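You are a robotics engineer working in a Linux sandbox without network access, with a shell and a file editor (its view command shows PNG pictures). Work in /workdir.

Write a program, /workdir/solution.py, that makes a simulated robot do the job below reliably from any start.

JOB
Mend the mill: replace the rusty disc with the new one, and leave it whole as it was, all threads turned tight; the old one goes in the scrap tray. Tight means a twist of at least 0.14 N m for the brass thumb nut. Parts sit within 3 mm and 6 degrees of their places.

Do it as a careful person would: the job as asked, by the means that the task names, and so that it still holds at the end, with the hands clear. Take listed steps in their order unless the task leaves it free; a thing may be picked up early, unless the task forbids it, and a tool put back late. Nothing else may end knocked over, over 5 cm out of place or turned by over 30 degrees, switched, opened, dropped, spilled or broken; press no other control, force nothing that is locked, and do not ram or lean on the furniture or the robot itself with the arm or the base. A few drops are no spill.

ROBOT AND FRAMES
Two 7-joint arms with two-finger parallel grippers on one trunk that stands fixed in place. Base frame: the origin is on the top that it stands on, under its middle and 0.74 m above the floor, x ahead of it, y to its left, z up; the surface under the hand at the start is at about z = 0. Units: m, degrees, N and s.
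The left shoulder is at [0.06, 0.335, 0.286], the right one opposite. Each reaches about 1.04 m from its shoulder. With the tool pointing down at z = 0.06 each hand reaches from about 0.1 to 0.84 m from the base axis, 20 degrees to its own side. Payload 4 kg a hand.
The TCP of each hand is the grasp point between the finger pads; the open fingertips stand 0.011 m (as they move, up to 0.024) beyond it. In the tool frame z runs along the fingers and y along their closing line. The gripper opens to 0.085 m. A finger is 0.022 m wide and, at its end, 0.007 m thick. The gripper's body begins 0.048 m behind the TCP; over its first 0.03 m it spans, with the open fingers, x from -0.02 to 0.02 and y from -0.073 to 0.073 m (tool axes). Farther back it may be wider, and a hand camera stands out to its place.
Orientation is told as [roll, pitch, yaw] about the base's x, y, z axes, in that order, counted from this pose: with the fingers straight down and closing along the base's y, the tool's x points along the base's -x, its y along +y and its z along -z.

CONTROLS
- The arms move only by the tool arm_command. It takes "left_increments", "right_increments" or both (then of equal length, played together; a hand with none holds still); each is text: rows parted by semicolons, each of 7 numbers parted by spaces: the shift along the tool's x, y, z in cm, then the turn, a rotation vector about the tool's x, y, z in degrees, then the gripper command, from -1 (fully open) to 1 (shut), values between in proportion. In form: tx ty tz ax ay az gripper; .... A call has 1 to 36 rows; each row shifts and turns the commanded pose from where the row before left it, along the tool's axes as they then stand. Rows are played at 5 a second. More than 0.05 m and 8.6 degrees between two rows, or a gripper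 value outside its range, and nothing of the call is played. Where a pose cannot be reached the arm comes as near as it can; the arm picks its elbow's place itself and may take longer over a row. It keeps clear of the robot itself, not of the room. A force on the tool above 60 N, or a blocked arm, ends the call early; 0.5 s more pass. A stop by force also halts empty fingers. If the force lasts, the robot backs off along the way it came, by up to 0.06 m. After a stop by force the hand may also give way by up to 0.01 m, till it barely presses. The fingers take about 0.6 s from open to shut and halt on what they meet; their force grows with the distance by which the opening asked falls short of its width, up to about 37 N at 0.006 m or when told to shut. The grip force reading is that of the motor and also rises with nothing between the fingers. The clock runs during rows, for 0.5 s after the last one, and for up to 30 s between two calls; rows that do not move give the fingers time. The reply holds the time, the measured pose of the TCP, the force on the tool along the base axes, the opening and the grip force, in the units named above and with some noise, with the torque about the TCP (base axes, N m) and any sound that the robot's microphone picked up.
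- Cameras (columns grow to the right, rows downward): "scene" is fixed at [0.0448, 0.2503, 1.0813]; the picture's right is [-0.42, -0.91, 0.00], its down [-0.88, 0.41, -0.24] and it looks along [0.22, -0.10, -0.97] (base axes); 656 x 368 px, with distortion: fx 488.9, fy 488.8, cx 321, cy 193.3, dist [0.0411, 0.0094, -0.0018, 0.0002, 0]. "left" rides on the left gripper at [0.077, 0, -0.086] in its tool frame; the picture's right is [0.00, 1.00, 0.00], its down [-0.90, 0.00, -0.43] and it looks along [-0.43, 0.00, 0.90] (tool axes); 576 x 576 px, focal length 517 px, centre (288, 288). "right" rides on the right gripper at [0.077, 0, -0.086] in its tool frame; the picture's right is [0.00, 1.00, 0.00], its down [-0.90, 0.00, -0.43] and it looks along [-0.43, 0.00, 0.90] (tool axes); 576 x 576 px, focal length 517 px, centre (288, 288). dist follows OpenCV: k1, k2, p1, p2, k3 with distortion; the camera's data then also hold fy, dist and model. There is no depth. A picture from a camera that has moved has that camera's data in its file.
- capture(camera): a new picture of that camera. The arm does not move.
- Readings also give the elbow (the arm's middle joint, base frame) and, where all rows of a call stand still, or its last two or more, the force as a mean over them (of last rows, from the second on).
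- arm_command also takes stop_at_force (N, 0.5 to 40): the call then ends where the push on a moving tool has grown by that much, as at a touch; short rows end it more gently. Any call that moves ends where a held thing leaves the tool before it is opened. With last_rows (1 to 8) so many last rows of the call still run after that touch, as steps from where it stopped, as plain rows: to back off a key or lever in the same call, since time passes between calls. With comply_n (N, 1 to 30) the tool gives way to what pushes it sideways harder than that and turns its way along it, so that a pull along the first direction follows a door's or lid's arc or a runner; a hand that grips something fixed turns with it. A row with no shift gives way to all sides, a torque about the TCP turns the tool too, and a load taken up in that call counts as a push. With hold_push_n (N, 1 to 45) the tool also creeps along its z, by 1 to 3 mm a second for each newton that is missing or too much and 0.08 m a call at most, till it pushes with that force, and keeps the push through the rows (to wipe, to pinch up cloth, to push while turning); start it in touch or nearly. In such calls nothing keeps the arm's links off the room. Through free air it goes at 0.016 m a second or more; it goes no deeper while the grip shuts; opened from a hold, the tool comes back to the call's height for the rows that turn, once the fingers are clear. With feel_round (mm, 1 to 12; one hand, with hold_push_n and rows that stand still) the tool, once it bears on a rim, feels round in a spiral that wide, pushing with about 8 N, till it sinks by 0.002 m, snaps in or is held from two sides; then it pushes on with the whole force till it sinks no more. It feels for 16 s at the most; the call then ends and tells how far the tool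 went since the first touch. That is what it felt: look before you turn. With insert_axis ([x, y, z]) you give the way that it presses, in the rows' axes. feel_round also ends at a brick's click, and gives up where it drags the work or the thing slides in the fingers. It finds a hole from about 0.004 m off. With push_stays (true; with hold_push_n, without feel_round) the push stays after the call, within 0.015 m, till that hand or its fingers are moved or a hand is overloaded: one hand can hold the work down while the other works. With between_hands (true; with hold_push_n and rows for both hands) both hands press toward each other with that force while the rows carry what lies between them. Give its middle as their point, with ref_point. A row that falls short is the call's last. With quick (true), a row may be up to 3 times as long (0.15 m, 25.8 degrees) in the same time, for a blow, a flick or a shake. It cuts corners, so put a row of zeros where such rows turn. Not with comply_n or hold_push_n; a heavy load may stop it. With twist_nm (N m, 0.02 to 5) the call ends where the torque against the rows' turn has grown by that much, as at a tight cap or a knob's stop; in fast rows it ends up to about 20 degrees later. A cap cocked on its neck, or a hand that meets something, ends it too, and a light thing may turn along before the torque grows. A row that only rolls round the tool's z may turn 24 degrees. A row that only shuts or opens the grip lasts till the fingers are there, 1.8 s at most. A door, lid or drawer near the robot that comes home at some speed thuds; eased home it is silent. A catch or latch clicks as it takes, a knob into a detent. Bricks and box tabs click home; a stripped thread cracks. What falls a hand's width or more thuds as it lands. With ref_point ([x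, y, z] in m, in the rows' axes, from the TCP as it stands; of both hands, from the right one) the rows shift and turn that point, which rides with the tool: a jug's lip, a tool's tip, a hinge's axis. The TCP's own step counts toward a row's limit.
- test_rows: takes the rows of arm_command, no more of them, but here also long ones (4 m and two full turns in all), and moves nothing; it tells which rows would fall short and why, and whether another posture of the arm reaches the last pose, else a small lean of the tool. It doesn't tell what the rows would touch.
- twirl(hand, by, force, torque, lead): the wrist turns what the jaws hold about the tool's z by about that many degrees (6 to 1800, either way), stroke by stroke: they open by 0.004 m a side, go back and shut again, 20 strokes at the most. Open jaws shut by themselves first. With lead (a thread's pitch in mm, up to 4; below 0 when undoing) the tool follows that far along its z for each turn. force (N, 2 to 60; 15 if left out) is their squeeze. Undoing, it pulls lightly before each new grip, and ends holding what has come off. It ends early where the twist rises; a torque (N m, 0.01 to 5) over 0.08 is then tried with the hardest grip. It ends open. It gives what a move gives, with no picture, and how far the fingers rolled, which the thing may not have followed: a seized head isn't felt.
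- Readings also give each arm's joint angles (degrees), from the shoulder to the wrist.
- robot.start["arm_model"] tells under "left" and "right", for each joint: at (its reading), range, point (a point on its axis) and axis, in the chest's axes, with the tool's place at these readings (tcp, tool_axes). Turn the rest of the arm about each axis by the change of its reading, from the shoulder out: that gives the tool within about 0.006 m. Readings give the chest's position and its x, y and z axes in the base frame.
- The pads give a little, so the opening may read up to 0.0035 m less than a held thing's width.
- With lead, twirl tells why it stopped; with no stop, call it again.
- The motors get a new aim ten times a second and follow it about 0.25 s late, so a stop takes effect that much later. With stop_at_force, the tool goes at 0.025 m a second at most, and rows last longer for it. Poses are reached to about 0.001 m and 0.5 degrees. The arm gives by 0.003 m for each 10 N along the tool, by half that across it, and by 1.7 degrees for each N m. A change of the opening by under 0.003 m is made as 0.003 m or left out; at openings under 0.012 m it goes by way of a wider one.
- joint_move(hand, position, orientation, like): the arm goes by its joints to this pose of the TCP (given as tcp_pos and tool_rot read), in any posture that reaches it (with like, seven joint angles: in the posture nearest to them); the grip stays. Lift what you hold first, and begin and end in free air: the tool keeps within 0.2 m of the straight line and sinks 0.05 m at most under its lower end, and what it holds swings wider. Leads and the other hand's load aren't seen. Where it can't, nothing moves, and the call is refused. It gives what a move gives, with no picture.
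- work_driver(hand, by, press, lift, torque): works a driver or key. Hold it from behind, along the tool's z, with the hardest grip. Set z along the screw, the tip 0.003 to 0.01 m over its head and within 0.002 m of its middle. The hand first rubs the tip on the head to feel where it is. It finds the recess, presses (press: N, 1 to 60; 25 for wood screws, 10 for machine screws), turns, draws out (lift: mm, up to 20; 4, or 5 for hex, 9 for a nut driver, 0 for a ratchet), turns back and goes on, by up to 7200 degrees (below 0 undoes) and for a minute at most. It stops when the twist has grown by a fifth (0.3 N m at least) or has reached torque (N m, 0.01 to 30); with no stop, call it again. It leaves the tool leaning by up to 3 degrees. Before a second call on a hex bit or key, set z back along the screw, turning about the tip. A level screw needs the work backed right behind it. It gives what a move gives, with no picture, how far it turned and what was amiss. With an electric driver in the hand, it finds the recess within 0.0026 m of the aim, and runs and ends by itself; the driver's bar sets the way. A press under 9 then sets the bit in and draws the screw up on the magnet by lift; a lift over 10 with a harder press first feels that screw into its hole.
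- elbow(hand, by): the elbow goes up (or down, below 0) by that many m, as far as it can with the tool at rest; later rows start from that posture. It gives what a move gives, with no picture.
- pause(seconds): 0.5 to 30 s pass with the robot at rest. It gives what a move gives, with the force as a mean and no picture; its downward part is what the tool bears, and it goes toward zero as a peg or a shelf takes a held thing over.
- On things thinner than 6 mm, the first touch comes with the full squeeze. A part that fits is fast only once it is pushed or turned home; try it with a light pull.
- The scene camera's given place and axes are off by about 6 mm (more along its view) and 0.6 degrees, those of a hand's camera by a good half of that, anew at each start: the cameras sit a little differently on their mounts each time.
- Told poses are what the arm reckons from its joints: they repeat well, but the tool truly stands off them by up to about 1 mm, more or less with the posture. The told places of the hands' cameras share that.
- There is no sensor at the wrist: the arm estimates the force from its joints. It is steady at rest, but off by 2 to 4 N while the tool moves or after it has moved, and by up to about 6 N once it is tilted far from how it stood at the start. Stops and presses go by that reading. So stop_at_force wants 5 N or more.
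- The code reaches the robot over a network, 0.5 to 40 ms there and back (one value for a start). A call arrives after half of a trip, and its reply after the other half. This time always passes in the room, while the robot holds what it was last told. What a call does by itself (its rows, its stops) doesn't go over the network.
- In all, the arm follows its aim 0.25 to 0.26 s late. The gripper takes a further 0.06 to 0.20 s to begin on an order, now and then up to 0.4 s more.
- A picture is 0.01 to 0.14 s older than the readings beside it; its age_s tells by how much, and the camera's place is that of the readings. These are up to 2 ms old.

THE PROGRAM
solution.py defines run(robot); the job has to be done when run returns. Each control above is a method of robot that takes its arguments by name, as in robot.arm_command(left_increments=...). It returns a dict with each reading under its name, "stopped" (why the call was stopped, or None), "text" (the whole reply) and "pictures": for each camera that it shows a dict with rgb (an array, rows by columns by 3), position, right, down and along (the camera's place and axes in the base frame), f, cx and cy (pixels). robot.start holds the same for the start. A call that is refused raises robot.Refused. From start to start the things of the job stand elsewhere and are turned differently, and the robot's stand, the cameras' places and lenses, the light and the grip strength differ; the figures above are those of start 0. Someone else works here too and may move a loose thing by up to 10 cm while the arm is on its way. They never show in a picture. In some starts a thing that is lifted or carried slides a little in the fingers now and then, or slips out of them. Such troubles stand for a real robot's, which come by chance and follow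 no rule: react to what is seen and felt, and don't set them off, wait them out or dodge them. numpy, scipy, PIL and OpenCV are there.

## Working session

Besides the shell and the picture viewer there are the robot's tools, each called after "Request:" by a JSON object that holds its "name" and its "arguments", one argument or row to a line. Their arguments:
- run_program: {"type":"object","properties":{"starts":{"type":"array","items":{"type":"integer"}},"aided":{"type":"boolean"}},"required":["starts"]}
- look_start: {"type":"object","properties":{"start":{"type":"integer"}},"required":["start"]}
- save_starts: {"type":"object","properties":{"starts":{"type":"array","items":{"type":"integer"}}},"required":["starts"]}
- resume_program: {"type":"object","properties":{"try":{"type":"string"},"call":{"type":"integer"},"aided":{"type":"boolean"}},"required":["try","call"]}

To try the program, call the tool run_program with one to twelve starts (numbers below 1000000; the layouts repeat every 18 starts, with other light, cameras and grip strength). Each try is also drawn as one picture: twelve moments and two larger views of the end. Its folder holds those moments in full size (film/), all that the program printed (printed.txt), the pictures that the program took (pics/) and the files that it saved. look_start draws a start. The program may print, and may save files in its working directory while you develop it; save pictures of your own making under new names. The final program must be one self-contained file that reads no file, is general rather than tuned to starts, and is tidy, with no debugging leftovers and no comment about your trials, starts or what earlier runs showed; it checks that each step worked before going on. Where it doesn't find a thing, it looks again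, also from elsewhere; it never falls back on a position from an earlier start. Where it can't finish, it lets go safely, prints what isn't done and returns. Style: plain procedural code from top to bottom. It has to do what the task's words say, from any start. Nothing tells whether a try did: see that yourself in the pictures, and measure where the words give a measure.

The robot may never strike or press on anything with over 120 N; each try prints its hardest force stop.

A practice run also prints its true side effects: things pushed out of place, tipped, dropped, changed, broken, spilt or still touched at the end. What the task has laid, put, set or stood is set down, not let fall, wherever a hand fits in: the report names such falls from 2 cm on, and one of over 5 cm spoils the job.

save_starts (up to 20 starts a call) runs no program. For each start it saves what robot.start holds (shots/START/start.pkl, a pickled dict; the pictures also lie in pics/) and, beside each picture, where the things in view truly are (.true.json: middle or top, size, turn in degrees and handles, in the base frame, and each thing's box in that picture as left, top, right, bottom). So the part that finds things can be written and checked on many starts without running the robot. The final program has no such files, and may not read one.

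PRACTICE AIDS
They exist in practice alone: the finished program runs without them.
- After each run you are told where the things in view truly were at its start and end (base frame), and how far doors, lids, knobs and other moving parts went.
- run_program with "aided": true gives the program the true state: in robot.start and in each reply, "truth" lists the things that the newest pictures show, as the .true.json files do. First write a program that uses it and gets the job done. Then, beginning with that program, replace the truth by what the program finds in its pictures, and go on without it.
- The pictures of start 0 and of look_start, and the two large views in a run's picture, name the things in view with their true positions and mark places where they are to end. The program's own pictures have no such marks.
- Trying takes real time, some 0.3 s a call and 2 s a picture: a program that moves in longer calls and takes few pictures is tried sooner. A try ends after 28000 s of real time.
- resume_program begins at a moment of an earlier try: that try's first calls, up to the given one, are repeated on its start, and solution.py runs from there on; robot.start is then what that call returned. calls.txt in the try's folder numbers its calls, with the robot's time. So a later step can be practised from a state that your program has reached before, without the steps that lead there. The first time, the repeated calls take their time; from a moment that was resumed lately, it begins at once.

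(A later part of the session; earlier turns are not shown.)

View /workdir/w/sheet0.png

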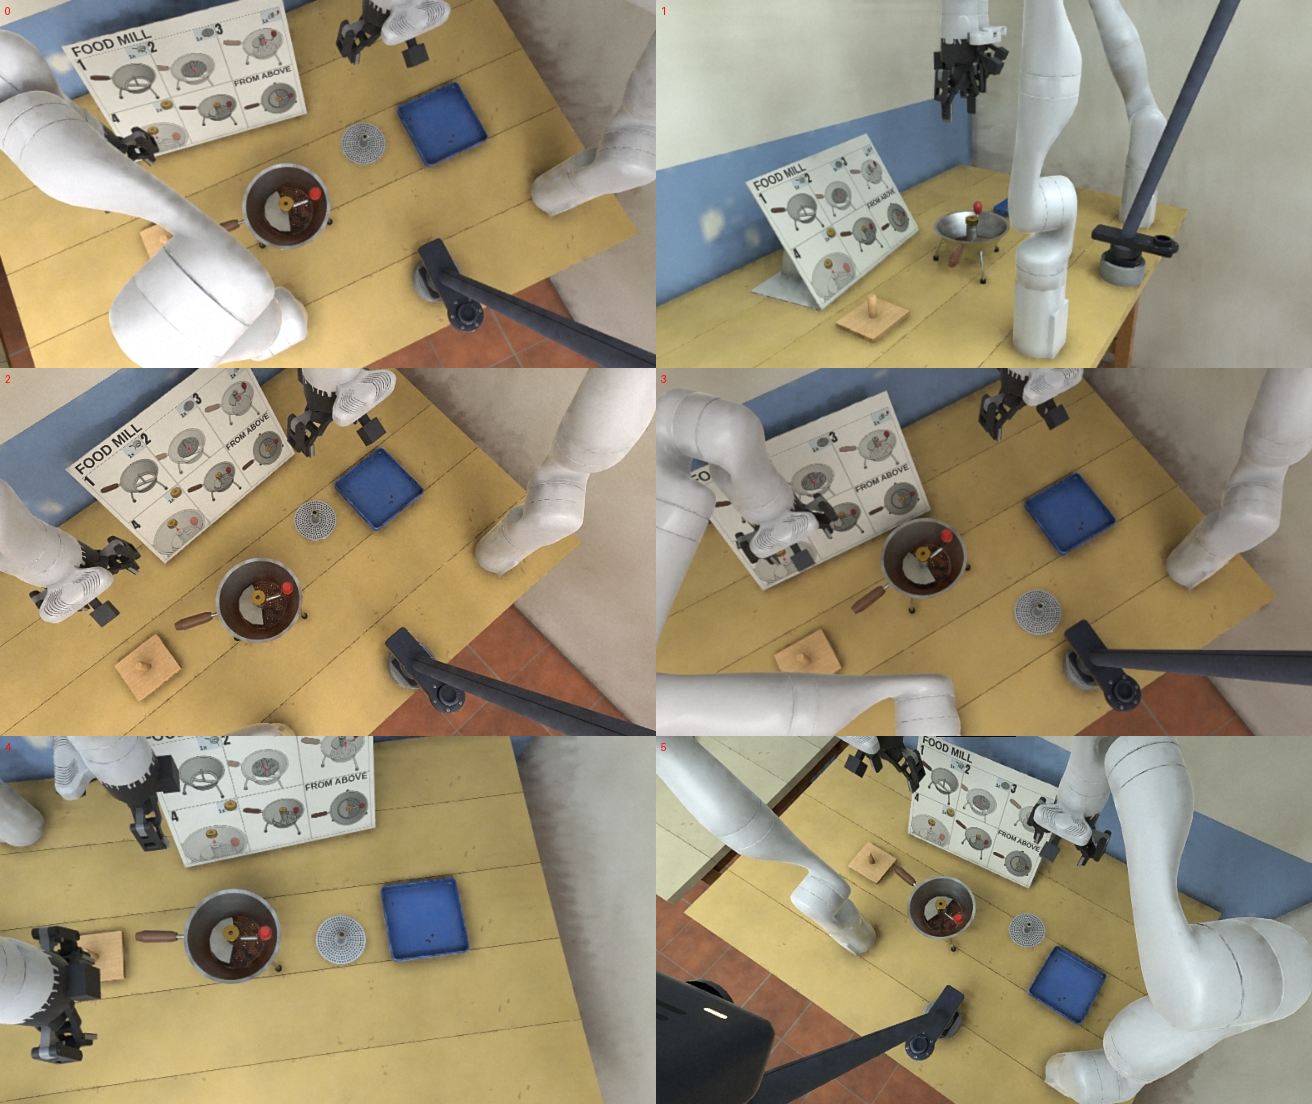

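View /workdir/w/sheet1.png

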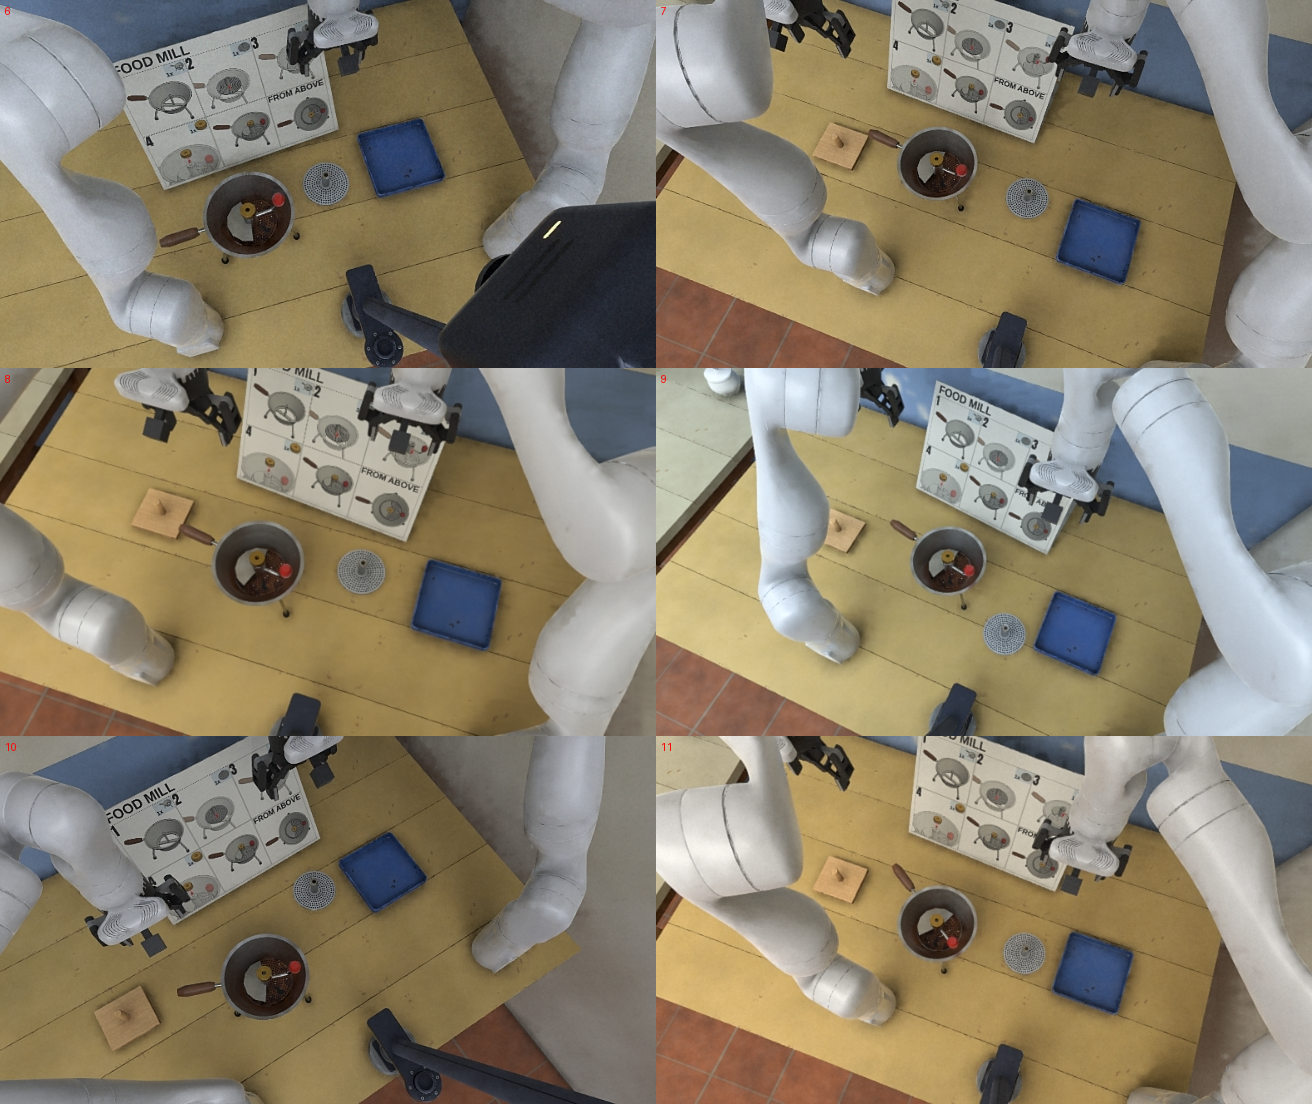

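View /workdir/w/sheet2.png

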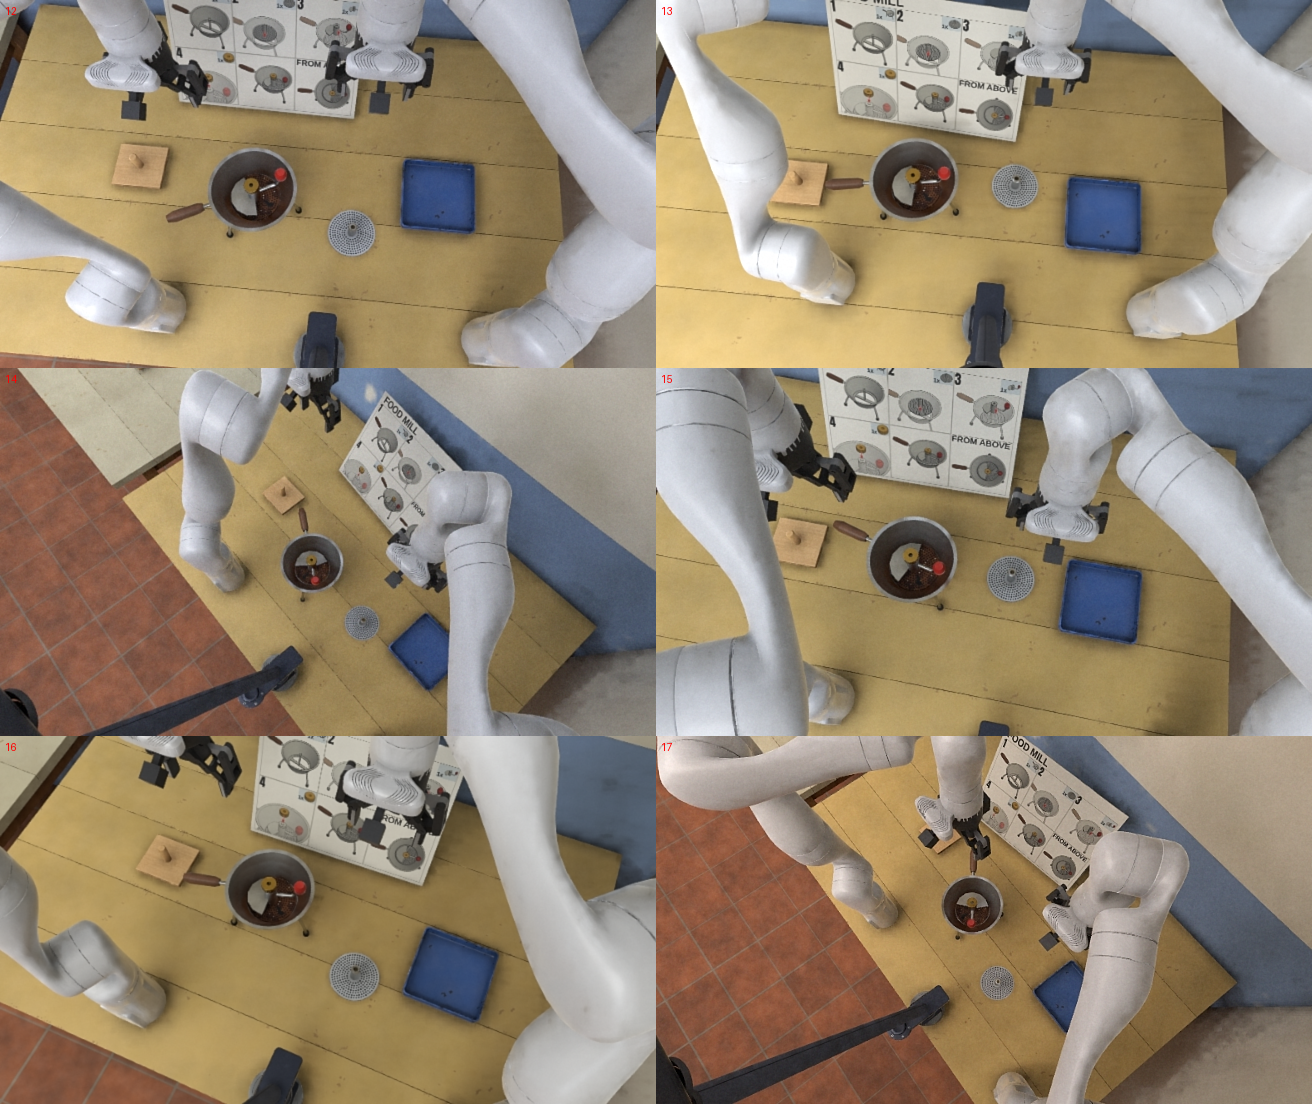

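```bash
cd /workdir && cat > w/lib0.py <<'E'
import numpy as np, cv2, json, pickle, math
from scipy.spatial.transform import Rotation as Rot
R0=np.diag([-1.,1,-1])
S={}
def rot(rpy): return Rot.from_euler('xyz',rpy,degrees=True).as_matrix()@R0
def pose(h):
    r=S['r']; return np.array(r[h+'_tcp_pos'],float), rot(r[h+'_tool_rot'])
def keep(r): S['r']=r; return r
def rows(p0,Ra,p1,Rb,g,step=0.04,astep=8):
    rv=Rot.from_matrix(Ra.T@Rb).as_rotvec()
    n=max(1,int(np.ceil(max(np.linalg.norm(p1-p0)/step,np.degrees(np.linalg.norm(rv))/astep))))
    out=[];R=Ra
    for i in range(n):
        d=R.T@(p1-p0)/n*100
        out.append(list(d)+list(np.degrees(rv/n))+[g]); R=R@Rot.from_rotvec(rv/n).as_matrix()
    return out
def txt(rs): return '; '.join(' '.join('%.4f'%v for v in r) for r in rs)
def go(robot,h,p,R,g=-1,step=0.04,**kw):
    p0,Ra=pose(h); rs=rows(p0,Ra,np.array(p,float),R,g,step)
    for i in range(0,len(rs),36):
        r=keep(robot.arm_command(**{h+'_increments':txt(rs[i:i+36])},**kw))
        if r['stopped']: break
    p2,R2=pose(h)
    print('go',h,np.round(p,4),'err mm',np.round((p2-p)*1000,1),'deg',round(np.degrees(Rot.from_matrix(R.T@R2).magnitude()),2),r['stopped'],'F',r[h+'_contact_force'],'w',r[h+'_grip_width'],'q',r[h+'_joint angles'],'pics',list(r.get('pictures',{})))
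    return r
def cam_pose(target,dist,az,el):
    """tool pose such that the camera looks at target from azimuth az (direction of looking), el below the horizon"""
    R=rot([0,(el-64.6),az])
    along=R@np.array([-0.43,0,0.903]); c=np.array(target)-dist*along
    return c-R@np.array([0.077,0,-0.086]),R
def tr(r,name):
    for t in r['truth'] if isinstance(r['truth'],list) else r['truth']['things']:
        if t['name']==name and 'centre' in t: return t
E
cat > w/e1.py <<'E'
def run(robot):
    keep(robot.start)
    print(robot.start['truth'])
    print([a for a in dir(robot) if not a.startswith('_')])
    m=np.array([0.265,0.231,0.09])
    r=go(robot,'right',[0.35,-0.2,0.35],rot([0,0,0]))
    print(r['text']); print(r.keys())
    for t in ([0.58,0.39,0.14],[0.56,0.19,0.14]):
        go(robot,'left',*cam_pose(t,0.32,-8,48)); r=keep(robot.capture(camera='left'))
    print(r['text']); print(r.keys())
    for d,az,el in ((0.3,0,90),(0.22,0,65),(0.24,-60,45),(0.24,-90,30),(0.24,-90,65),(0.24,60,50)):
        go(robot,'left',*cam_pose(m,d,az,el)); keep(robot.capture(camera='left'))
    go(robot,'left',[0.35,0.5,0.3],rot([0,0,0]))
    for d,az,el in ((0.25,0,90),(0.22,0,60),(0.24,-60,35)):
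        go(robot,'left',*cam_pose([0.32,0.495,0.03],d,az,el)); keep(robot.capture(camera='left'))
    for d,az,el in ((0.25,0,90),(0.2,0,60),(0.22,30,35)):
        go(robot,'right',*cam_pose([0.348,0.004,0.025],d,az,el)); keep(robot.capture(camera='right'))
E
cat w/lib0.py w/e1.py > solution.py
```

```text
(no output)
```

Request:
{"name": "run_program", "arguments": {
  "starts": [0],
  "aided": true
}}

```text
start 0: the program crashed; ended at 3 s after 3 calls; force stops 0; side effects: none; picture: runs/002_start0/film.png
truly, at the start (base frame, m): food mill bowl middle [0.274, 0.275, 0.059], turned -95.0 degrees; new disc middle [0.348, 0.004, 0.025], turned 13.0 degrees; mill crank middle [0.264, 0.218, 0.098], turned -95.0 degrees; brass thumb nut middle [0.265, 0.231, 0.116], turned -95.0 degrees; rusty disc middle [0.265, 0.231, 0.075], turned -95.0 degrees; scrap tray top [0.31, -0.18, 0.004], turned -90.0 degrees; crank rest middle [0.32, 0.495, 0.03], turned -90.0 degrees; leaflet middle [0.596, 0.288, 0.133], turned -98.0 degrees; scrap tray middle [0.31, -0.18, 0.011], turned -90.0 degrees
truly, at the end (base frame, m): food mill bowl middle [0.274, 0.275, 0.059], turned -95.0 degrees; new disc middle [0.348, 0.004, 0.025], turned 13.0 degrees; mill crank middle [0.264, 0.218, 0.098], turned -95.0 degrees; brass thumb nut middle [0.265, 0.231, 0.116], turned -95.0 degrees; rusty disc middle [0.265, 0.231, 0.075], turned -95.0 degrees; scrap tray top [0.31, -0.18, 0.004], turned -90.0 degrees; leaflet middle [0.596, 0.288, 0.133], turned -98.0 degrees; scrap tray middle [0.31, -0.18, 0.011], turned -90.0 degrees; crank rest middle [0.32, 0.495, 0.03], turned -90.0 degrees
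6]}, {'name': 'leaflet', 'centre': [0.596, 0.288, 0.133], 'size': [0.42, 0.193, 0.265], 'yaw': -98.0, 'tilt': 0, 'foot_top_z': [0.0, 0.265]}, {'name': 'scrap tray', 'centre': [0.31, -0.18, 0.011], 'size': [0.16, 0.16, 0.022], 'yaw': -90.0, 'tilt': 0, 'foot_top_z': [0.0, 0.022]}]
['Refused', 'start']
go right [ 0.35 -0.2   0.35] err mm [-0.3 -0.2  0.3] deg 0.14 None F [1.6, 0.5, 1.1] w 0.0851 q [28.5, 0.8, 4.7, 97.8, -0.2, 81.4, 156.4] pics []
t: 1.9
left_tcp_pos: [0.3802, 0.4513, 0.3339]
left_tool_rot: [0.0, 0.0, -0.1]
left_contact_force: [0.2, -0.1, 0.1]
left_torque: [0.05, 0.04, 0.0]
left_grip_width: 0.0851
left_grip_force: 0.0
left_joint angles: [-2.2, 4.3, 20.5, 97.2, -1.5, 78.7, -156.9]
left_elbow: [0.0941, 0.337, 0.705]
right_tcp_pos: [0.3497, -0.2002, 0.3503]
right_tool_rot: [0.1, 0.0, 0.1]
right_contact_force: [1.6, 0.5, 1.1]
right_torque: [-0.2, 0.26, 0.06]
right_grip_width: 0.0851
right_grip_force: 0.0
right_joint angles: [28.5, 0.8, 4.7, 97.8, -0.2, 81.4, 156.4]
right_elbow: [0.068, -0.3319, 0.7071]
right joints allow a turn about the tool's z of: [330.0, -10.0]
chest position: [-0.0, 0.0, 0.286]
chest axes: [[1.0, -0.0001, 0.0], [0.0001, 1.0, 0.0], [0.0, 0.0, 1.0]]
dict_keys(['stopped', 'text', 't', 'left_tcp_pos', 'left_tool_rot', 'left_contact_force', 'left_torque', 'left_grip_width', 'left_grip_force', 'left_joint angles', 'left_elbow', 'right_tcp_pos', 'right_tool_rot', 'right_contact_force', 'right_torque', 'right_grip_width', 'right_grip_force', 'right_joint angles', 'right_elbow', "right joints allow a turn about the tool's z of", 'chest position', 'chest axes', 'truth', 'pictures'])
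go left [0.4651 0.4062 0.3172] err mm [ 0.   0.  -0.2] deg 0.39 None F [-1.4, 0.5, 0.4] w 0.0851 q [0.3, 3.8, 17.0, 103.3, -8.9, 58.5, -151.9] pics []
Traceback (most recent call last):
  File "solution.py", line 42, in run
    go(robot,'left',*cam_pose(t,0.32,-8,48)); r=keep(robot.capture(camera='left'))
    ~~^^^^^^^^^^^^^^^^^^^^^^^^^^^^^^^^^^^^^^
  File "solution.py", line 19, in go
    p0,Ra=pose(h); rs=rows(p0,Ra,np.array(p,float),R,g,step)
          ~~~~^^^
  File "solution.py", line 7, in pose
    r=S['r']; return np.array(r[h+'_tcp_pos'],float), rot(r[h+'_tool_rot'])
                              ~^^^^^^^^^^^^^^
KeyError: 'left_tcp_pos'
```

```bash
cd /workdir && cat > w/e1.py <<'E'
def run(robot):
    keep(robot.start)
    m=np.array([0.265,0.231,0.09])
    r=go(robot,'right',[0.35,-0.2,0.35],rot([0,0,0]))
    for t in ([0.58,0.39,0.14],[0.56,0.19,0.14]):
        go(robot,'left',*cam_pose(t,0.32,-8,48)); r=robot.capture(camera='left')
    print(r['text']); print(r.keys())
    for d,az,el in ((0.3,-10,90),(0.22,-10,65),(0.24,-60,45),(0.24,-90,30),(0.24,-90,65),(0.24,-170,60),(0.24,-90,65)):
        go(robot,'left',*cam_pose(m,d,az,el)); robot.capture(camera='left')
    go(robot,'left',[0.35,0.5,0.3],rot([0,0,0]))
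    for d,az,el in ((0.25,0,90),(0.22,0,60),(0.24,-60,35)):
        go(robot,'left',*cam_pose([0.32,0.495,0.03],d,az,el)); robot.capture(camera='left')
    for d,az,el in ((0.25,0,90),(0.2,0,60),(0.22,-10,35)):
        go(robot,'right',*cam_pose([0.348,0.004,0.025],d,az,el)); robot.capture(camera='right')
E
cat w/lib0.py w/e1.py > solution.py
```

```text
(no output)
```

Request:
{"name": "run_program", "arguments": {
  "starts": [0],
  "aided": true
}}

```text
start 0: the program ran to its end; ended at 38 s after 32 calls; force stops 0; side effects: none; picture: runs/003_start0/film.png
truly, at the start (base frame, m): food mill bowl middle [0.274, 0.275, 0.059], turned -95.0 degrees; new disc middle [0.348, 0.004, 0.025], turned 13.0 degrees; mill crank middle [0.264, 0.218, 0.098], turned -95.0 degrees; brass thumb nut middle [0.265, 0.231, 0.116], turned -95.0 degrees; rusty disc middle [0.265, 0.231, 0.075], turned -95.0 degrees; scrap tray top [0.31, -0.18, 0.004], turned -90.0 degrees; crank rest middle [0.32, 0.495, 0.03], turned -90.0 degrees; leaflet middle [0.596, 0.288, 0.133], turned -98.0 degrees; scrap tray middle [0.31, -0.18, 0.011], turned -90.0 degrees
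truly, at the end (base frame, m): food mill bowl middle [0.274, 0.275, 0.059], turned -95.0 degrees; new disc middle [0.348, 0.004, 0.025], turned 13.0 degrees; mill crank middle [0.264, 0.218, 0.098], turned -95.0 degrees; brass thumb nut middle [0.265, 0.231, 0.116], turned -95.0 degrees; rusty disc middle [0.265, 0.231, 0.075], turned -95.0 degrees; scrap tray top [0.31, -0.18, 0.004], turned -90.0 degrees; crank rest middle [0.32, 0.495, 0.03], turned -90.0 degrees; scrap tray middle [0.31, -0.18, 0.011], turned -90.0 degrees; leaflet middle [0.596, 0.288, 0.133], turned -98.0 degrees
0.4062 0.3172] err mm [ 0.  -0.3  0.1] deg 0.26 None F [-1.4, 0.6, 0.4] w 0.0851 q [0.2, 3.6, 17.0, 103.4, -9.1, 58.3, -151.4] pics []
go left [0.4451 0.2062 0.3172] err mm [0.6 1.1 0.2] deg 0.22 None F [-0.4, -0.1, 0.5] w 0.0851 q [90.8, 33.3, 110.2, 106.4, -40.6, 73.1, -145.5] pics []
taken
dict_keys(['stopped', 'text', 'taken', 'truth', 'pictures'])
go left [0.2968 0.2254 0.2793] err mm [ 0.3 -0.3  0.2] deg 0.3 None F [-0.2, 0.4, 0.4] w 0.0851 q [74.1, 38.1, 91.0, 102.5, -24.3, 101.9, -145.5] pics []
go left [0.2484 0.2339 0.2028] err mm [-0.5 -0.3 -0.9] deg 0.25 None F [-1.5, -0.7, 1.4] w 0.0851 q [108.2, 36.0, 121.3, 134.1, -31.9, 70.2, -139.0] pics []
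go left [0.2307 0.2904 0.2044] err mm [-0.2 -0.1 -0.1] deg 0.2 None F [-0.9, 0.3, 0.6] w 0.0851 q [135.0, 17.9, 172.5, 144.9, -25.8, 58.3, -67.5] pics []
go left [0.265  0.3268 0.1827] err mm [0.3 0.2 0.8] deg 0.3 None F [-2.2, 2.5, 1.5] w 0.0851 q [118.7, -12.6, 161.5, 133.9, -24.2, 60.9, -30.5] pics []
go left [0.265  0.2563 0.2209] err mm [ 0.  -0.5 -0.2] deg 0.32 None F [-2.4, 0.9, -0.3] w 0.0851 q [120.9, 20.5, 123.9, 130.8, -18.4, 62.3, -76.4] pics []
go left [0.301  0.2374 0.2182] err mm [ 0.3 -0.4  0.5] deg 0.18 None F [-0.6, 1.0, -0.2] w 0.0851 q [134.7, -3.5, 117.5, 123.3, 0.9, 59.2, -27.8] pics []
go left [0.265  0.2563 0.2209] err mm [ 0.7  0.6 -1. ] deg 0.44 None F [-1.3, 0.1, 0.7] w 0.0851 q [120.6, 20.1, 124.3, 131.0, -18.6, 62.0, -75.9] pics []
go left [0.35 0.5  0.3 ] err mm [ 0.8 -0.7  1.8] deg 0.25 None F [-0.7, 1.6, 1.1] w 0.0851 q [88.6, -7.8, 114.9, 104.1, 7.2, 72.6, -155.5] pics []
go left [0.3524 0.495  0.1693] err mm [0.2 0.4 0.3] deg 0.72 None F [0.0, 1.6, 0.0] w 0.0851 q [136.5, -33.1, 150.6, 100.0, 23.0, 77.5, -175.4] pics []
go left [0.2934 0.495  0.1409] err mm [-0.3  0.3  0.2] deg 0.31 None F [1.0, 1.1, -1.1] w 0.0851 q [103.8, -12.1, 141.8, 133.5, 8.2, 33.7, -148.1] pics []
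go left [0.2763 0.5706 0.1307] err mm [ 0.8 -0.2 -0.6] deg 0.17 None F [-0.9, 1.7, 1.6] w 0.0851 q [66.3, -48.7, 113.8, 114.8, 19.7, 55.9, -80.8] pics []
go right [0.3804 0.004  0.1643] err mm [ 0.8 -0.5  1.3] deg 0.1 None F [2.4, 0.3, -0.3] w 0.0851 q [36.5, 42.9, 0.6, 75.4, -15.1, 83.1, 148.7] pics []
go right [0.3314 0.004  0.1186] err mm [ 0.4  0.3 -1.5] deg 0.24 None F [1.7, 0.4, 0.3] w 0.0851 q [58.5, 28.5, 7.4, 108.6, 0.0, 40.2, 127.7] pics []
go right [0.2781 0.0163 0.1143] err mm [-0.8 -0.2 -0.2] deg 0.45 None F [-0.1, 1.2, -1.2] w 0.0851 q [110.1, 35.5, 42.8, 118.9, 13.0, 30.6, 85.3] pics []
```

```bash
cd /workdir && ls runs/003_start0 runs/003_start0/pics && cat runs/003_start0/calls.txt | cut -c1-200 | head -8; cat > w/mont.py <<'E'
import sys
from PIL import Image, ImageDraw
out=sys.argv[1]; cols=int(sys.argv[2]); sc=float(sys.argv[3]); fs=sys.argv[4:]
ims=[Image.open(f).convert('RGB') for f in fs]
w=int(max(i.width for i in ims)*sc); h=int(max(i.height for i in ims)*sc)
M=Image.new('RGB',(w*cols,h*((len(ims)+cols-1)//cols)))
for k,(i,f) in enumerate(zip(ims,fs)):
    i=i.resize((int(i.width*sc),int(i.height*sc)),Image.LANCZOS); ImageDraw.Draw(i).text((3,3),f[-40:],fill=(255,0,255))
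    M.paste(i,((k%cols)*w,(k//cols)*h))
M.save(out)
E
P=($(ls runs/003_start0/pics/*.png | grep -v 000_)); echo ${#P[@]}; python3 w/mont.py w/a.png 2 1.4 ${P[@]:0:2}; python3 w/mont.py w/b.png 3 1 ${P[@]:2:6};python3 w/mont.py w/c.png 3 1 ${P[@]:9:6}
```

```text
runs/003_start0:
calls.txt
film
film.png
pics
printed.txt
solution.py

runs/003_start0/pics:
000_left.json
000_left.png
000_right.json
000_right.png
000_scene.json
000_scene.png
003_left.json
003_left.png
006_left.json
006_left.png
008_left.json
008_left.png
010_left.json
010_left.png
013_left.json
013_left.png
015_left.json
015_left.png
017_left.json
017_left.png
020_left.json
020_left.png
022_left.json
022_left.png
026_left.json
026_left.png
028_left.json
028_left.png
031_left.json
031_left.png
033_right.json
033_right.png
035_right.json
035_right.png
038_right.json
038_right.png
1 1.9 s arm_command
2 3.0 s arm_command
3 3.1 s capture
4 8.4 s arm_command
5 8.5 s capture
6 10.2 s arm_command
7 10.2 s capture
8 12.3 s arm_command
15
```

View /workdir/w/a.png

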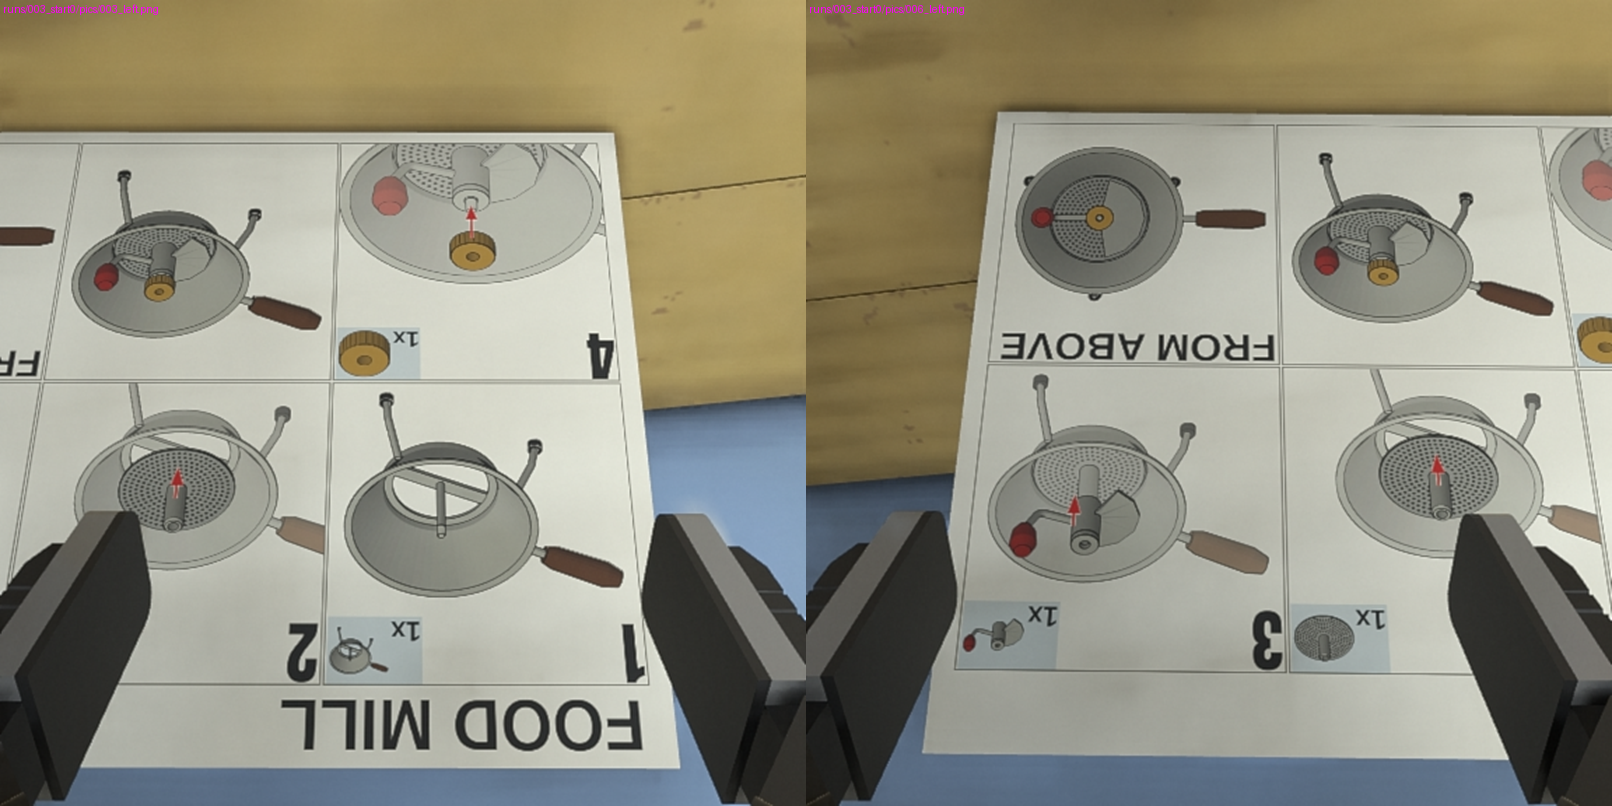

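View /workdir/w/b.png

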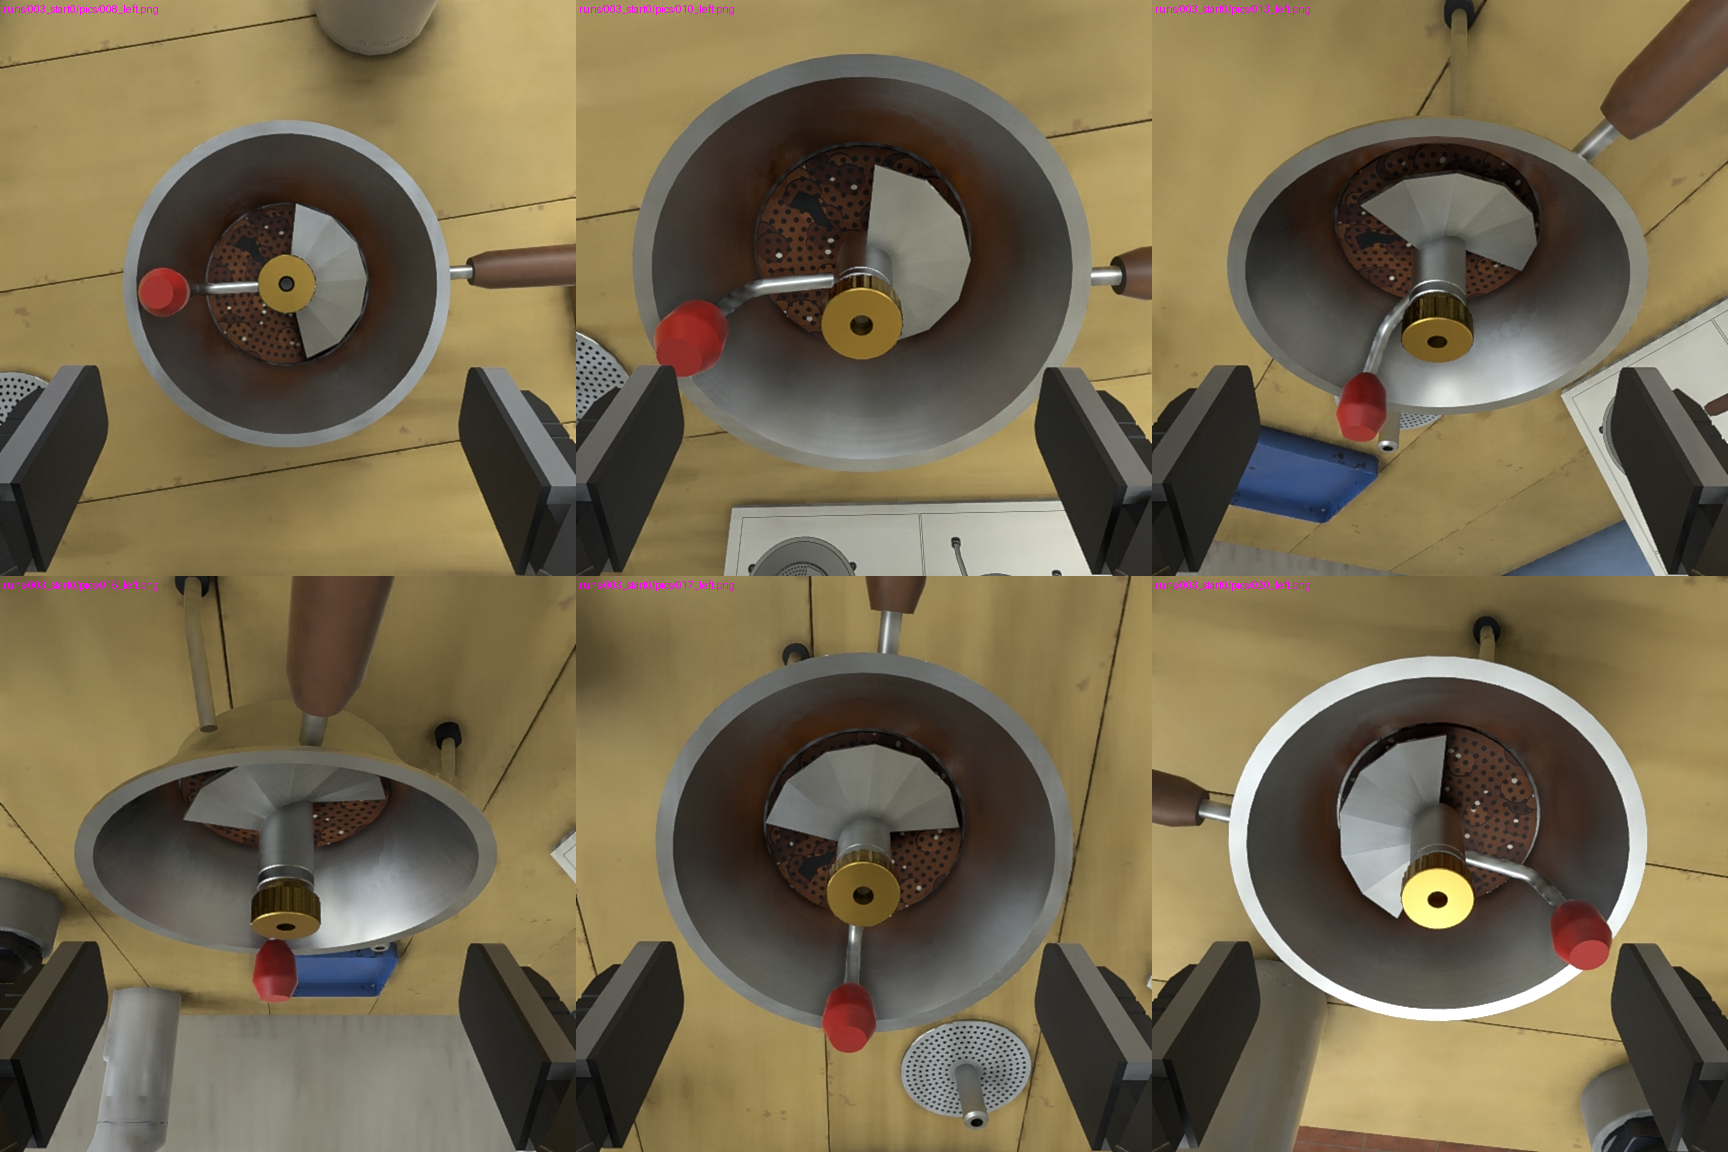

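View /workdir/w/c.png

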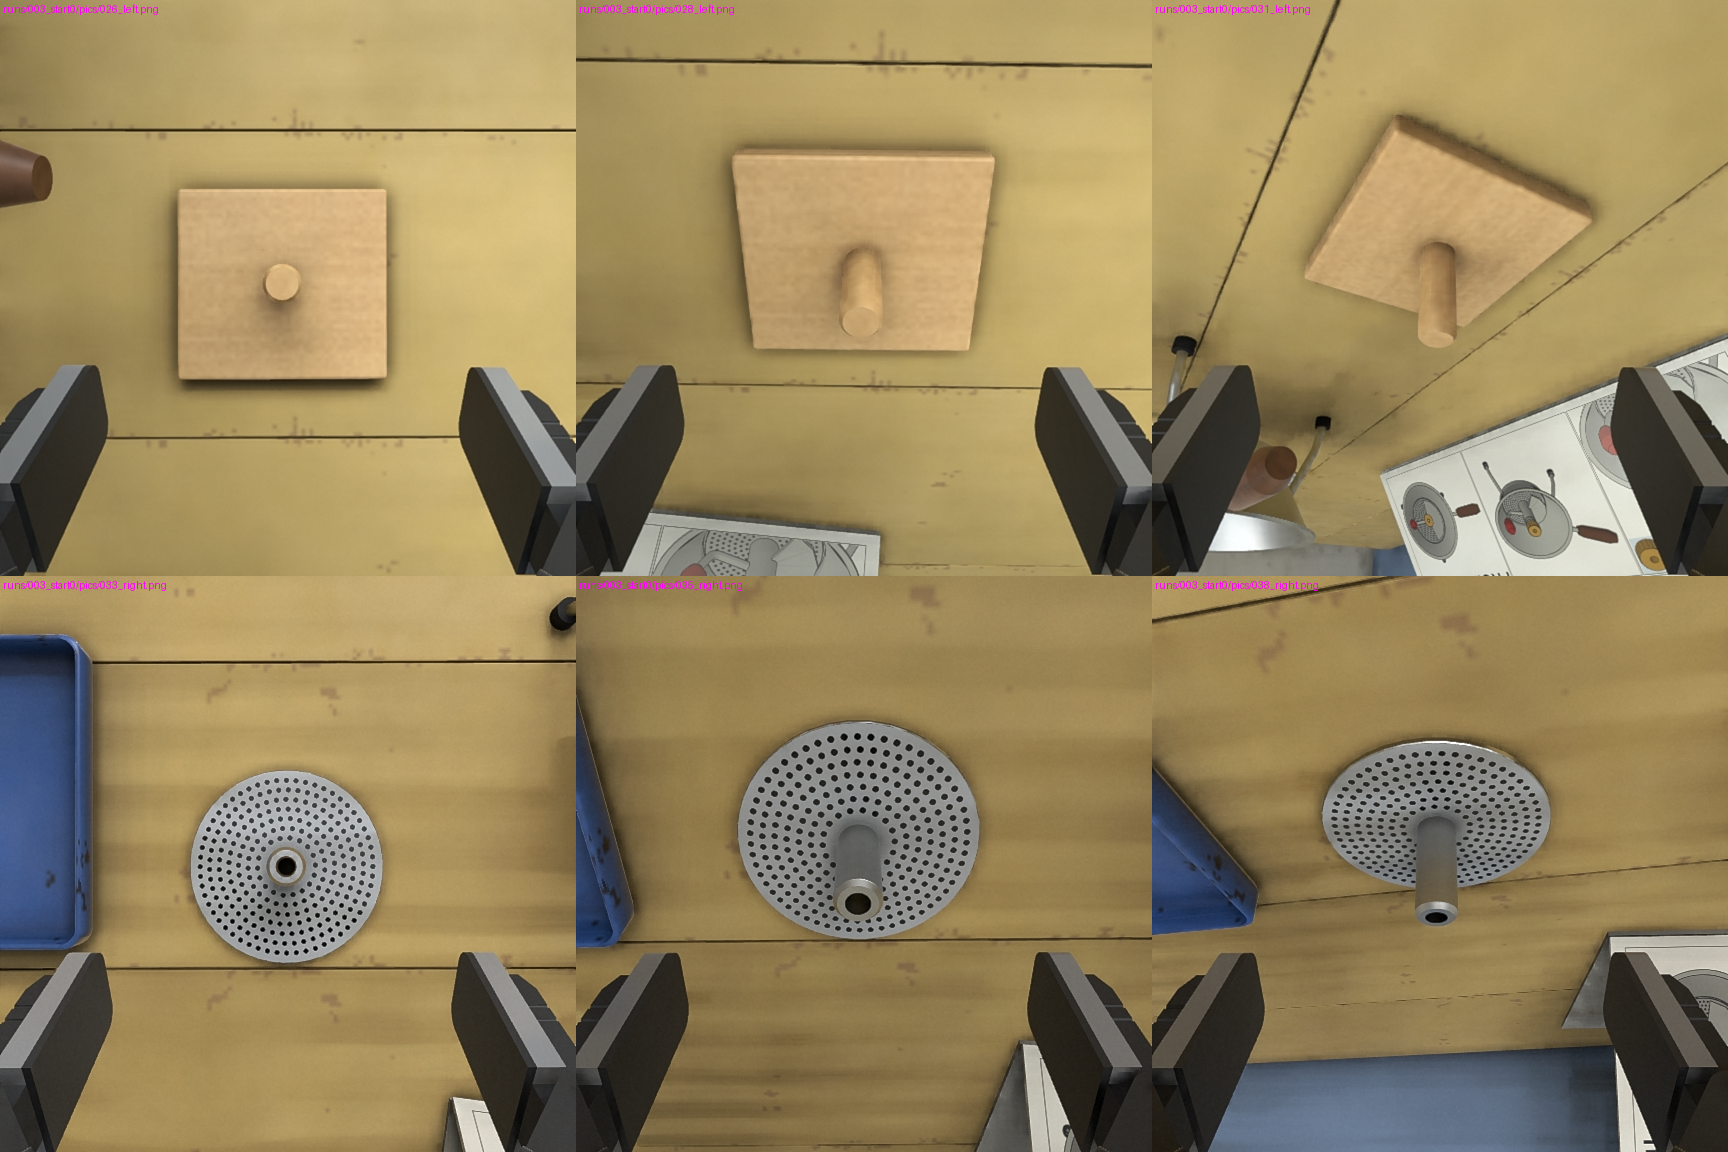

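```bash
cd /workdir && cat > w/vis.py <<'E'
import numpy as np, cv2, json
def load(f):
    f=f[:-4] if f.endswith('.png') else f
    c=json.load(open(f+'.json')); c={k:(np.array(v) if isinstance(v,list) else v) for k,v in c.items()}
    c['rgb']=cv2.imread(f+'.png')[:,:,::-1].copy(); return c
def proj(c,P):
    d=np.atleast_2d(P)-c['position']; z=d@c['along']
    return np.stack([c['cx']+c['f']*(d@c['right'])/z,c['cy']+c['f']*(d@c['down'])/z],-1)
def ray(c,uv):
    uv=np.atleast_2d(uv).astype(float)
    return c['along']+np.outer((uv[:,0]-c['cx'])/c['f'],c['right'])+np.outer((uv[:,1]-c['cy'])/c['f'],c['down'])
def onz(c,uv,z):
    d=ray(c,uv); return c['position']+d*((z-c['position'][2])/d[:,2])[:,None]
def circ(x,y,z,r,n=90):
    a=np.linspace(0,2*np.pi,n); return np.stack([x+r*np.cos(a),y+r*np.sin(a),np.full(n,z)],1)
def draw(c,curves,box=None,sc=3):
    im=c['rgb']; x0,y0,x1,y1=box or (0,0,im.shape[1],im.shape[0])
    im=cv2.resize(im[y0:y1,x0:x1],None,fx=sc,fy=sc,interpolation=cv2.INTER_CUBIC)
    for P in curves:
        uv=(proj(c,P)-[x0,y0]+0.5)*sc-0.5
        for u in uv: cv2.circle(im,(int(round(u[0])),int(round(u[1]))),1,(0,255,0),-1)
    return im
def save(f,ims,cols):
    h=max(i.shape[0] for i in ims); w=max(i.shape[1] for i in ims)
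    M=np.zeros((h*((len(ims)+cols-1)//cols),w*cols,3),np.uint8)
    for k,i in enumerate(ims): M[(k//cols)*h:(k//cols)*h+i.shape[0],(k%cols)*w:(k%cols)*w+i.shape[1]]=i
    cv2.imwrite(f,M[:,:,::-1])
def tri(cs,uvs):
    A=np.zeros((3,3));b=np.zeros(3)
    for c,u in zip(cs,uvs):
        d=ray(c,u)[0]; d/=np.linalg.norm(d); M=np.eye(3)-np.outer(d,d); A+=M; b+=M@c['position']
    return np.linalg.solve(A,b)
E
cat > w/m1.py <<'E'
import sys; sys.path.insert(0,'w')
from vis import *
D='runs/003_start0/pics/'
cs=[load(D+n+'_left') for n in ('008','010','013','015','017','020')]
nut=tri(cs,[(286,283),(285,324),(285,341),(286,350),(287,319),(286,323)]); print('nut',nut)
kn=tri(cs,[(159,294),(105,354),(210,432),(274,418),(273,462),(442,378)]); print('knob',kn,np.linalg.norm((kn-nut)[:2]),np.degrees(np.arctan2(*(kn-nut)[1::-1])))
x,y=nut[:2]
ims=[]
for c in (cs[1],cs[2],cs[3],cs[5]):
    ims.append(draw(c,[circ(x,y,.125,.015,30),circ(x,y,.113,.015,30),circ(x,y,.095,.09),circ(x,y,.095,.082),circ(x,y,.053,.0525)],(60,60,516,440),2))
save('w/a.png',ims,2)
E
python3 w/m1.py; cat shots/4/pics/*.true.json | tr '{' '\n' | grep tray
```

```text
nut [0.26366119 0.23049191 0.12027526]
knob [0.25773322 0.16662692 0.13324045] 0.06413952283304106 -95.30301972086711
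"name": "scrap tray", "top": [0.88, 0.01, 0.004], "size": [0.148, 0.148], "yaw": 0.0}, 
"name": "scrap tray", "top": [0.88, 0.01, 0.004], "size": [0.148, 0.148], "yaw": 0.0}, 
"name": "scrap tray", "top": [0.88, 0.01, 0.004], "size": [0.148, 0.148], "yaw": 0.0}, 
```

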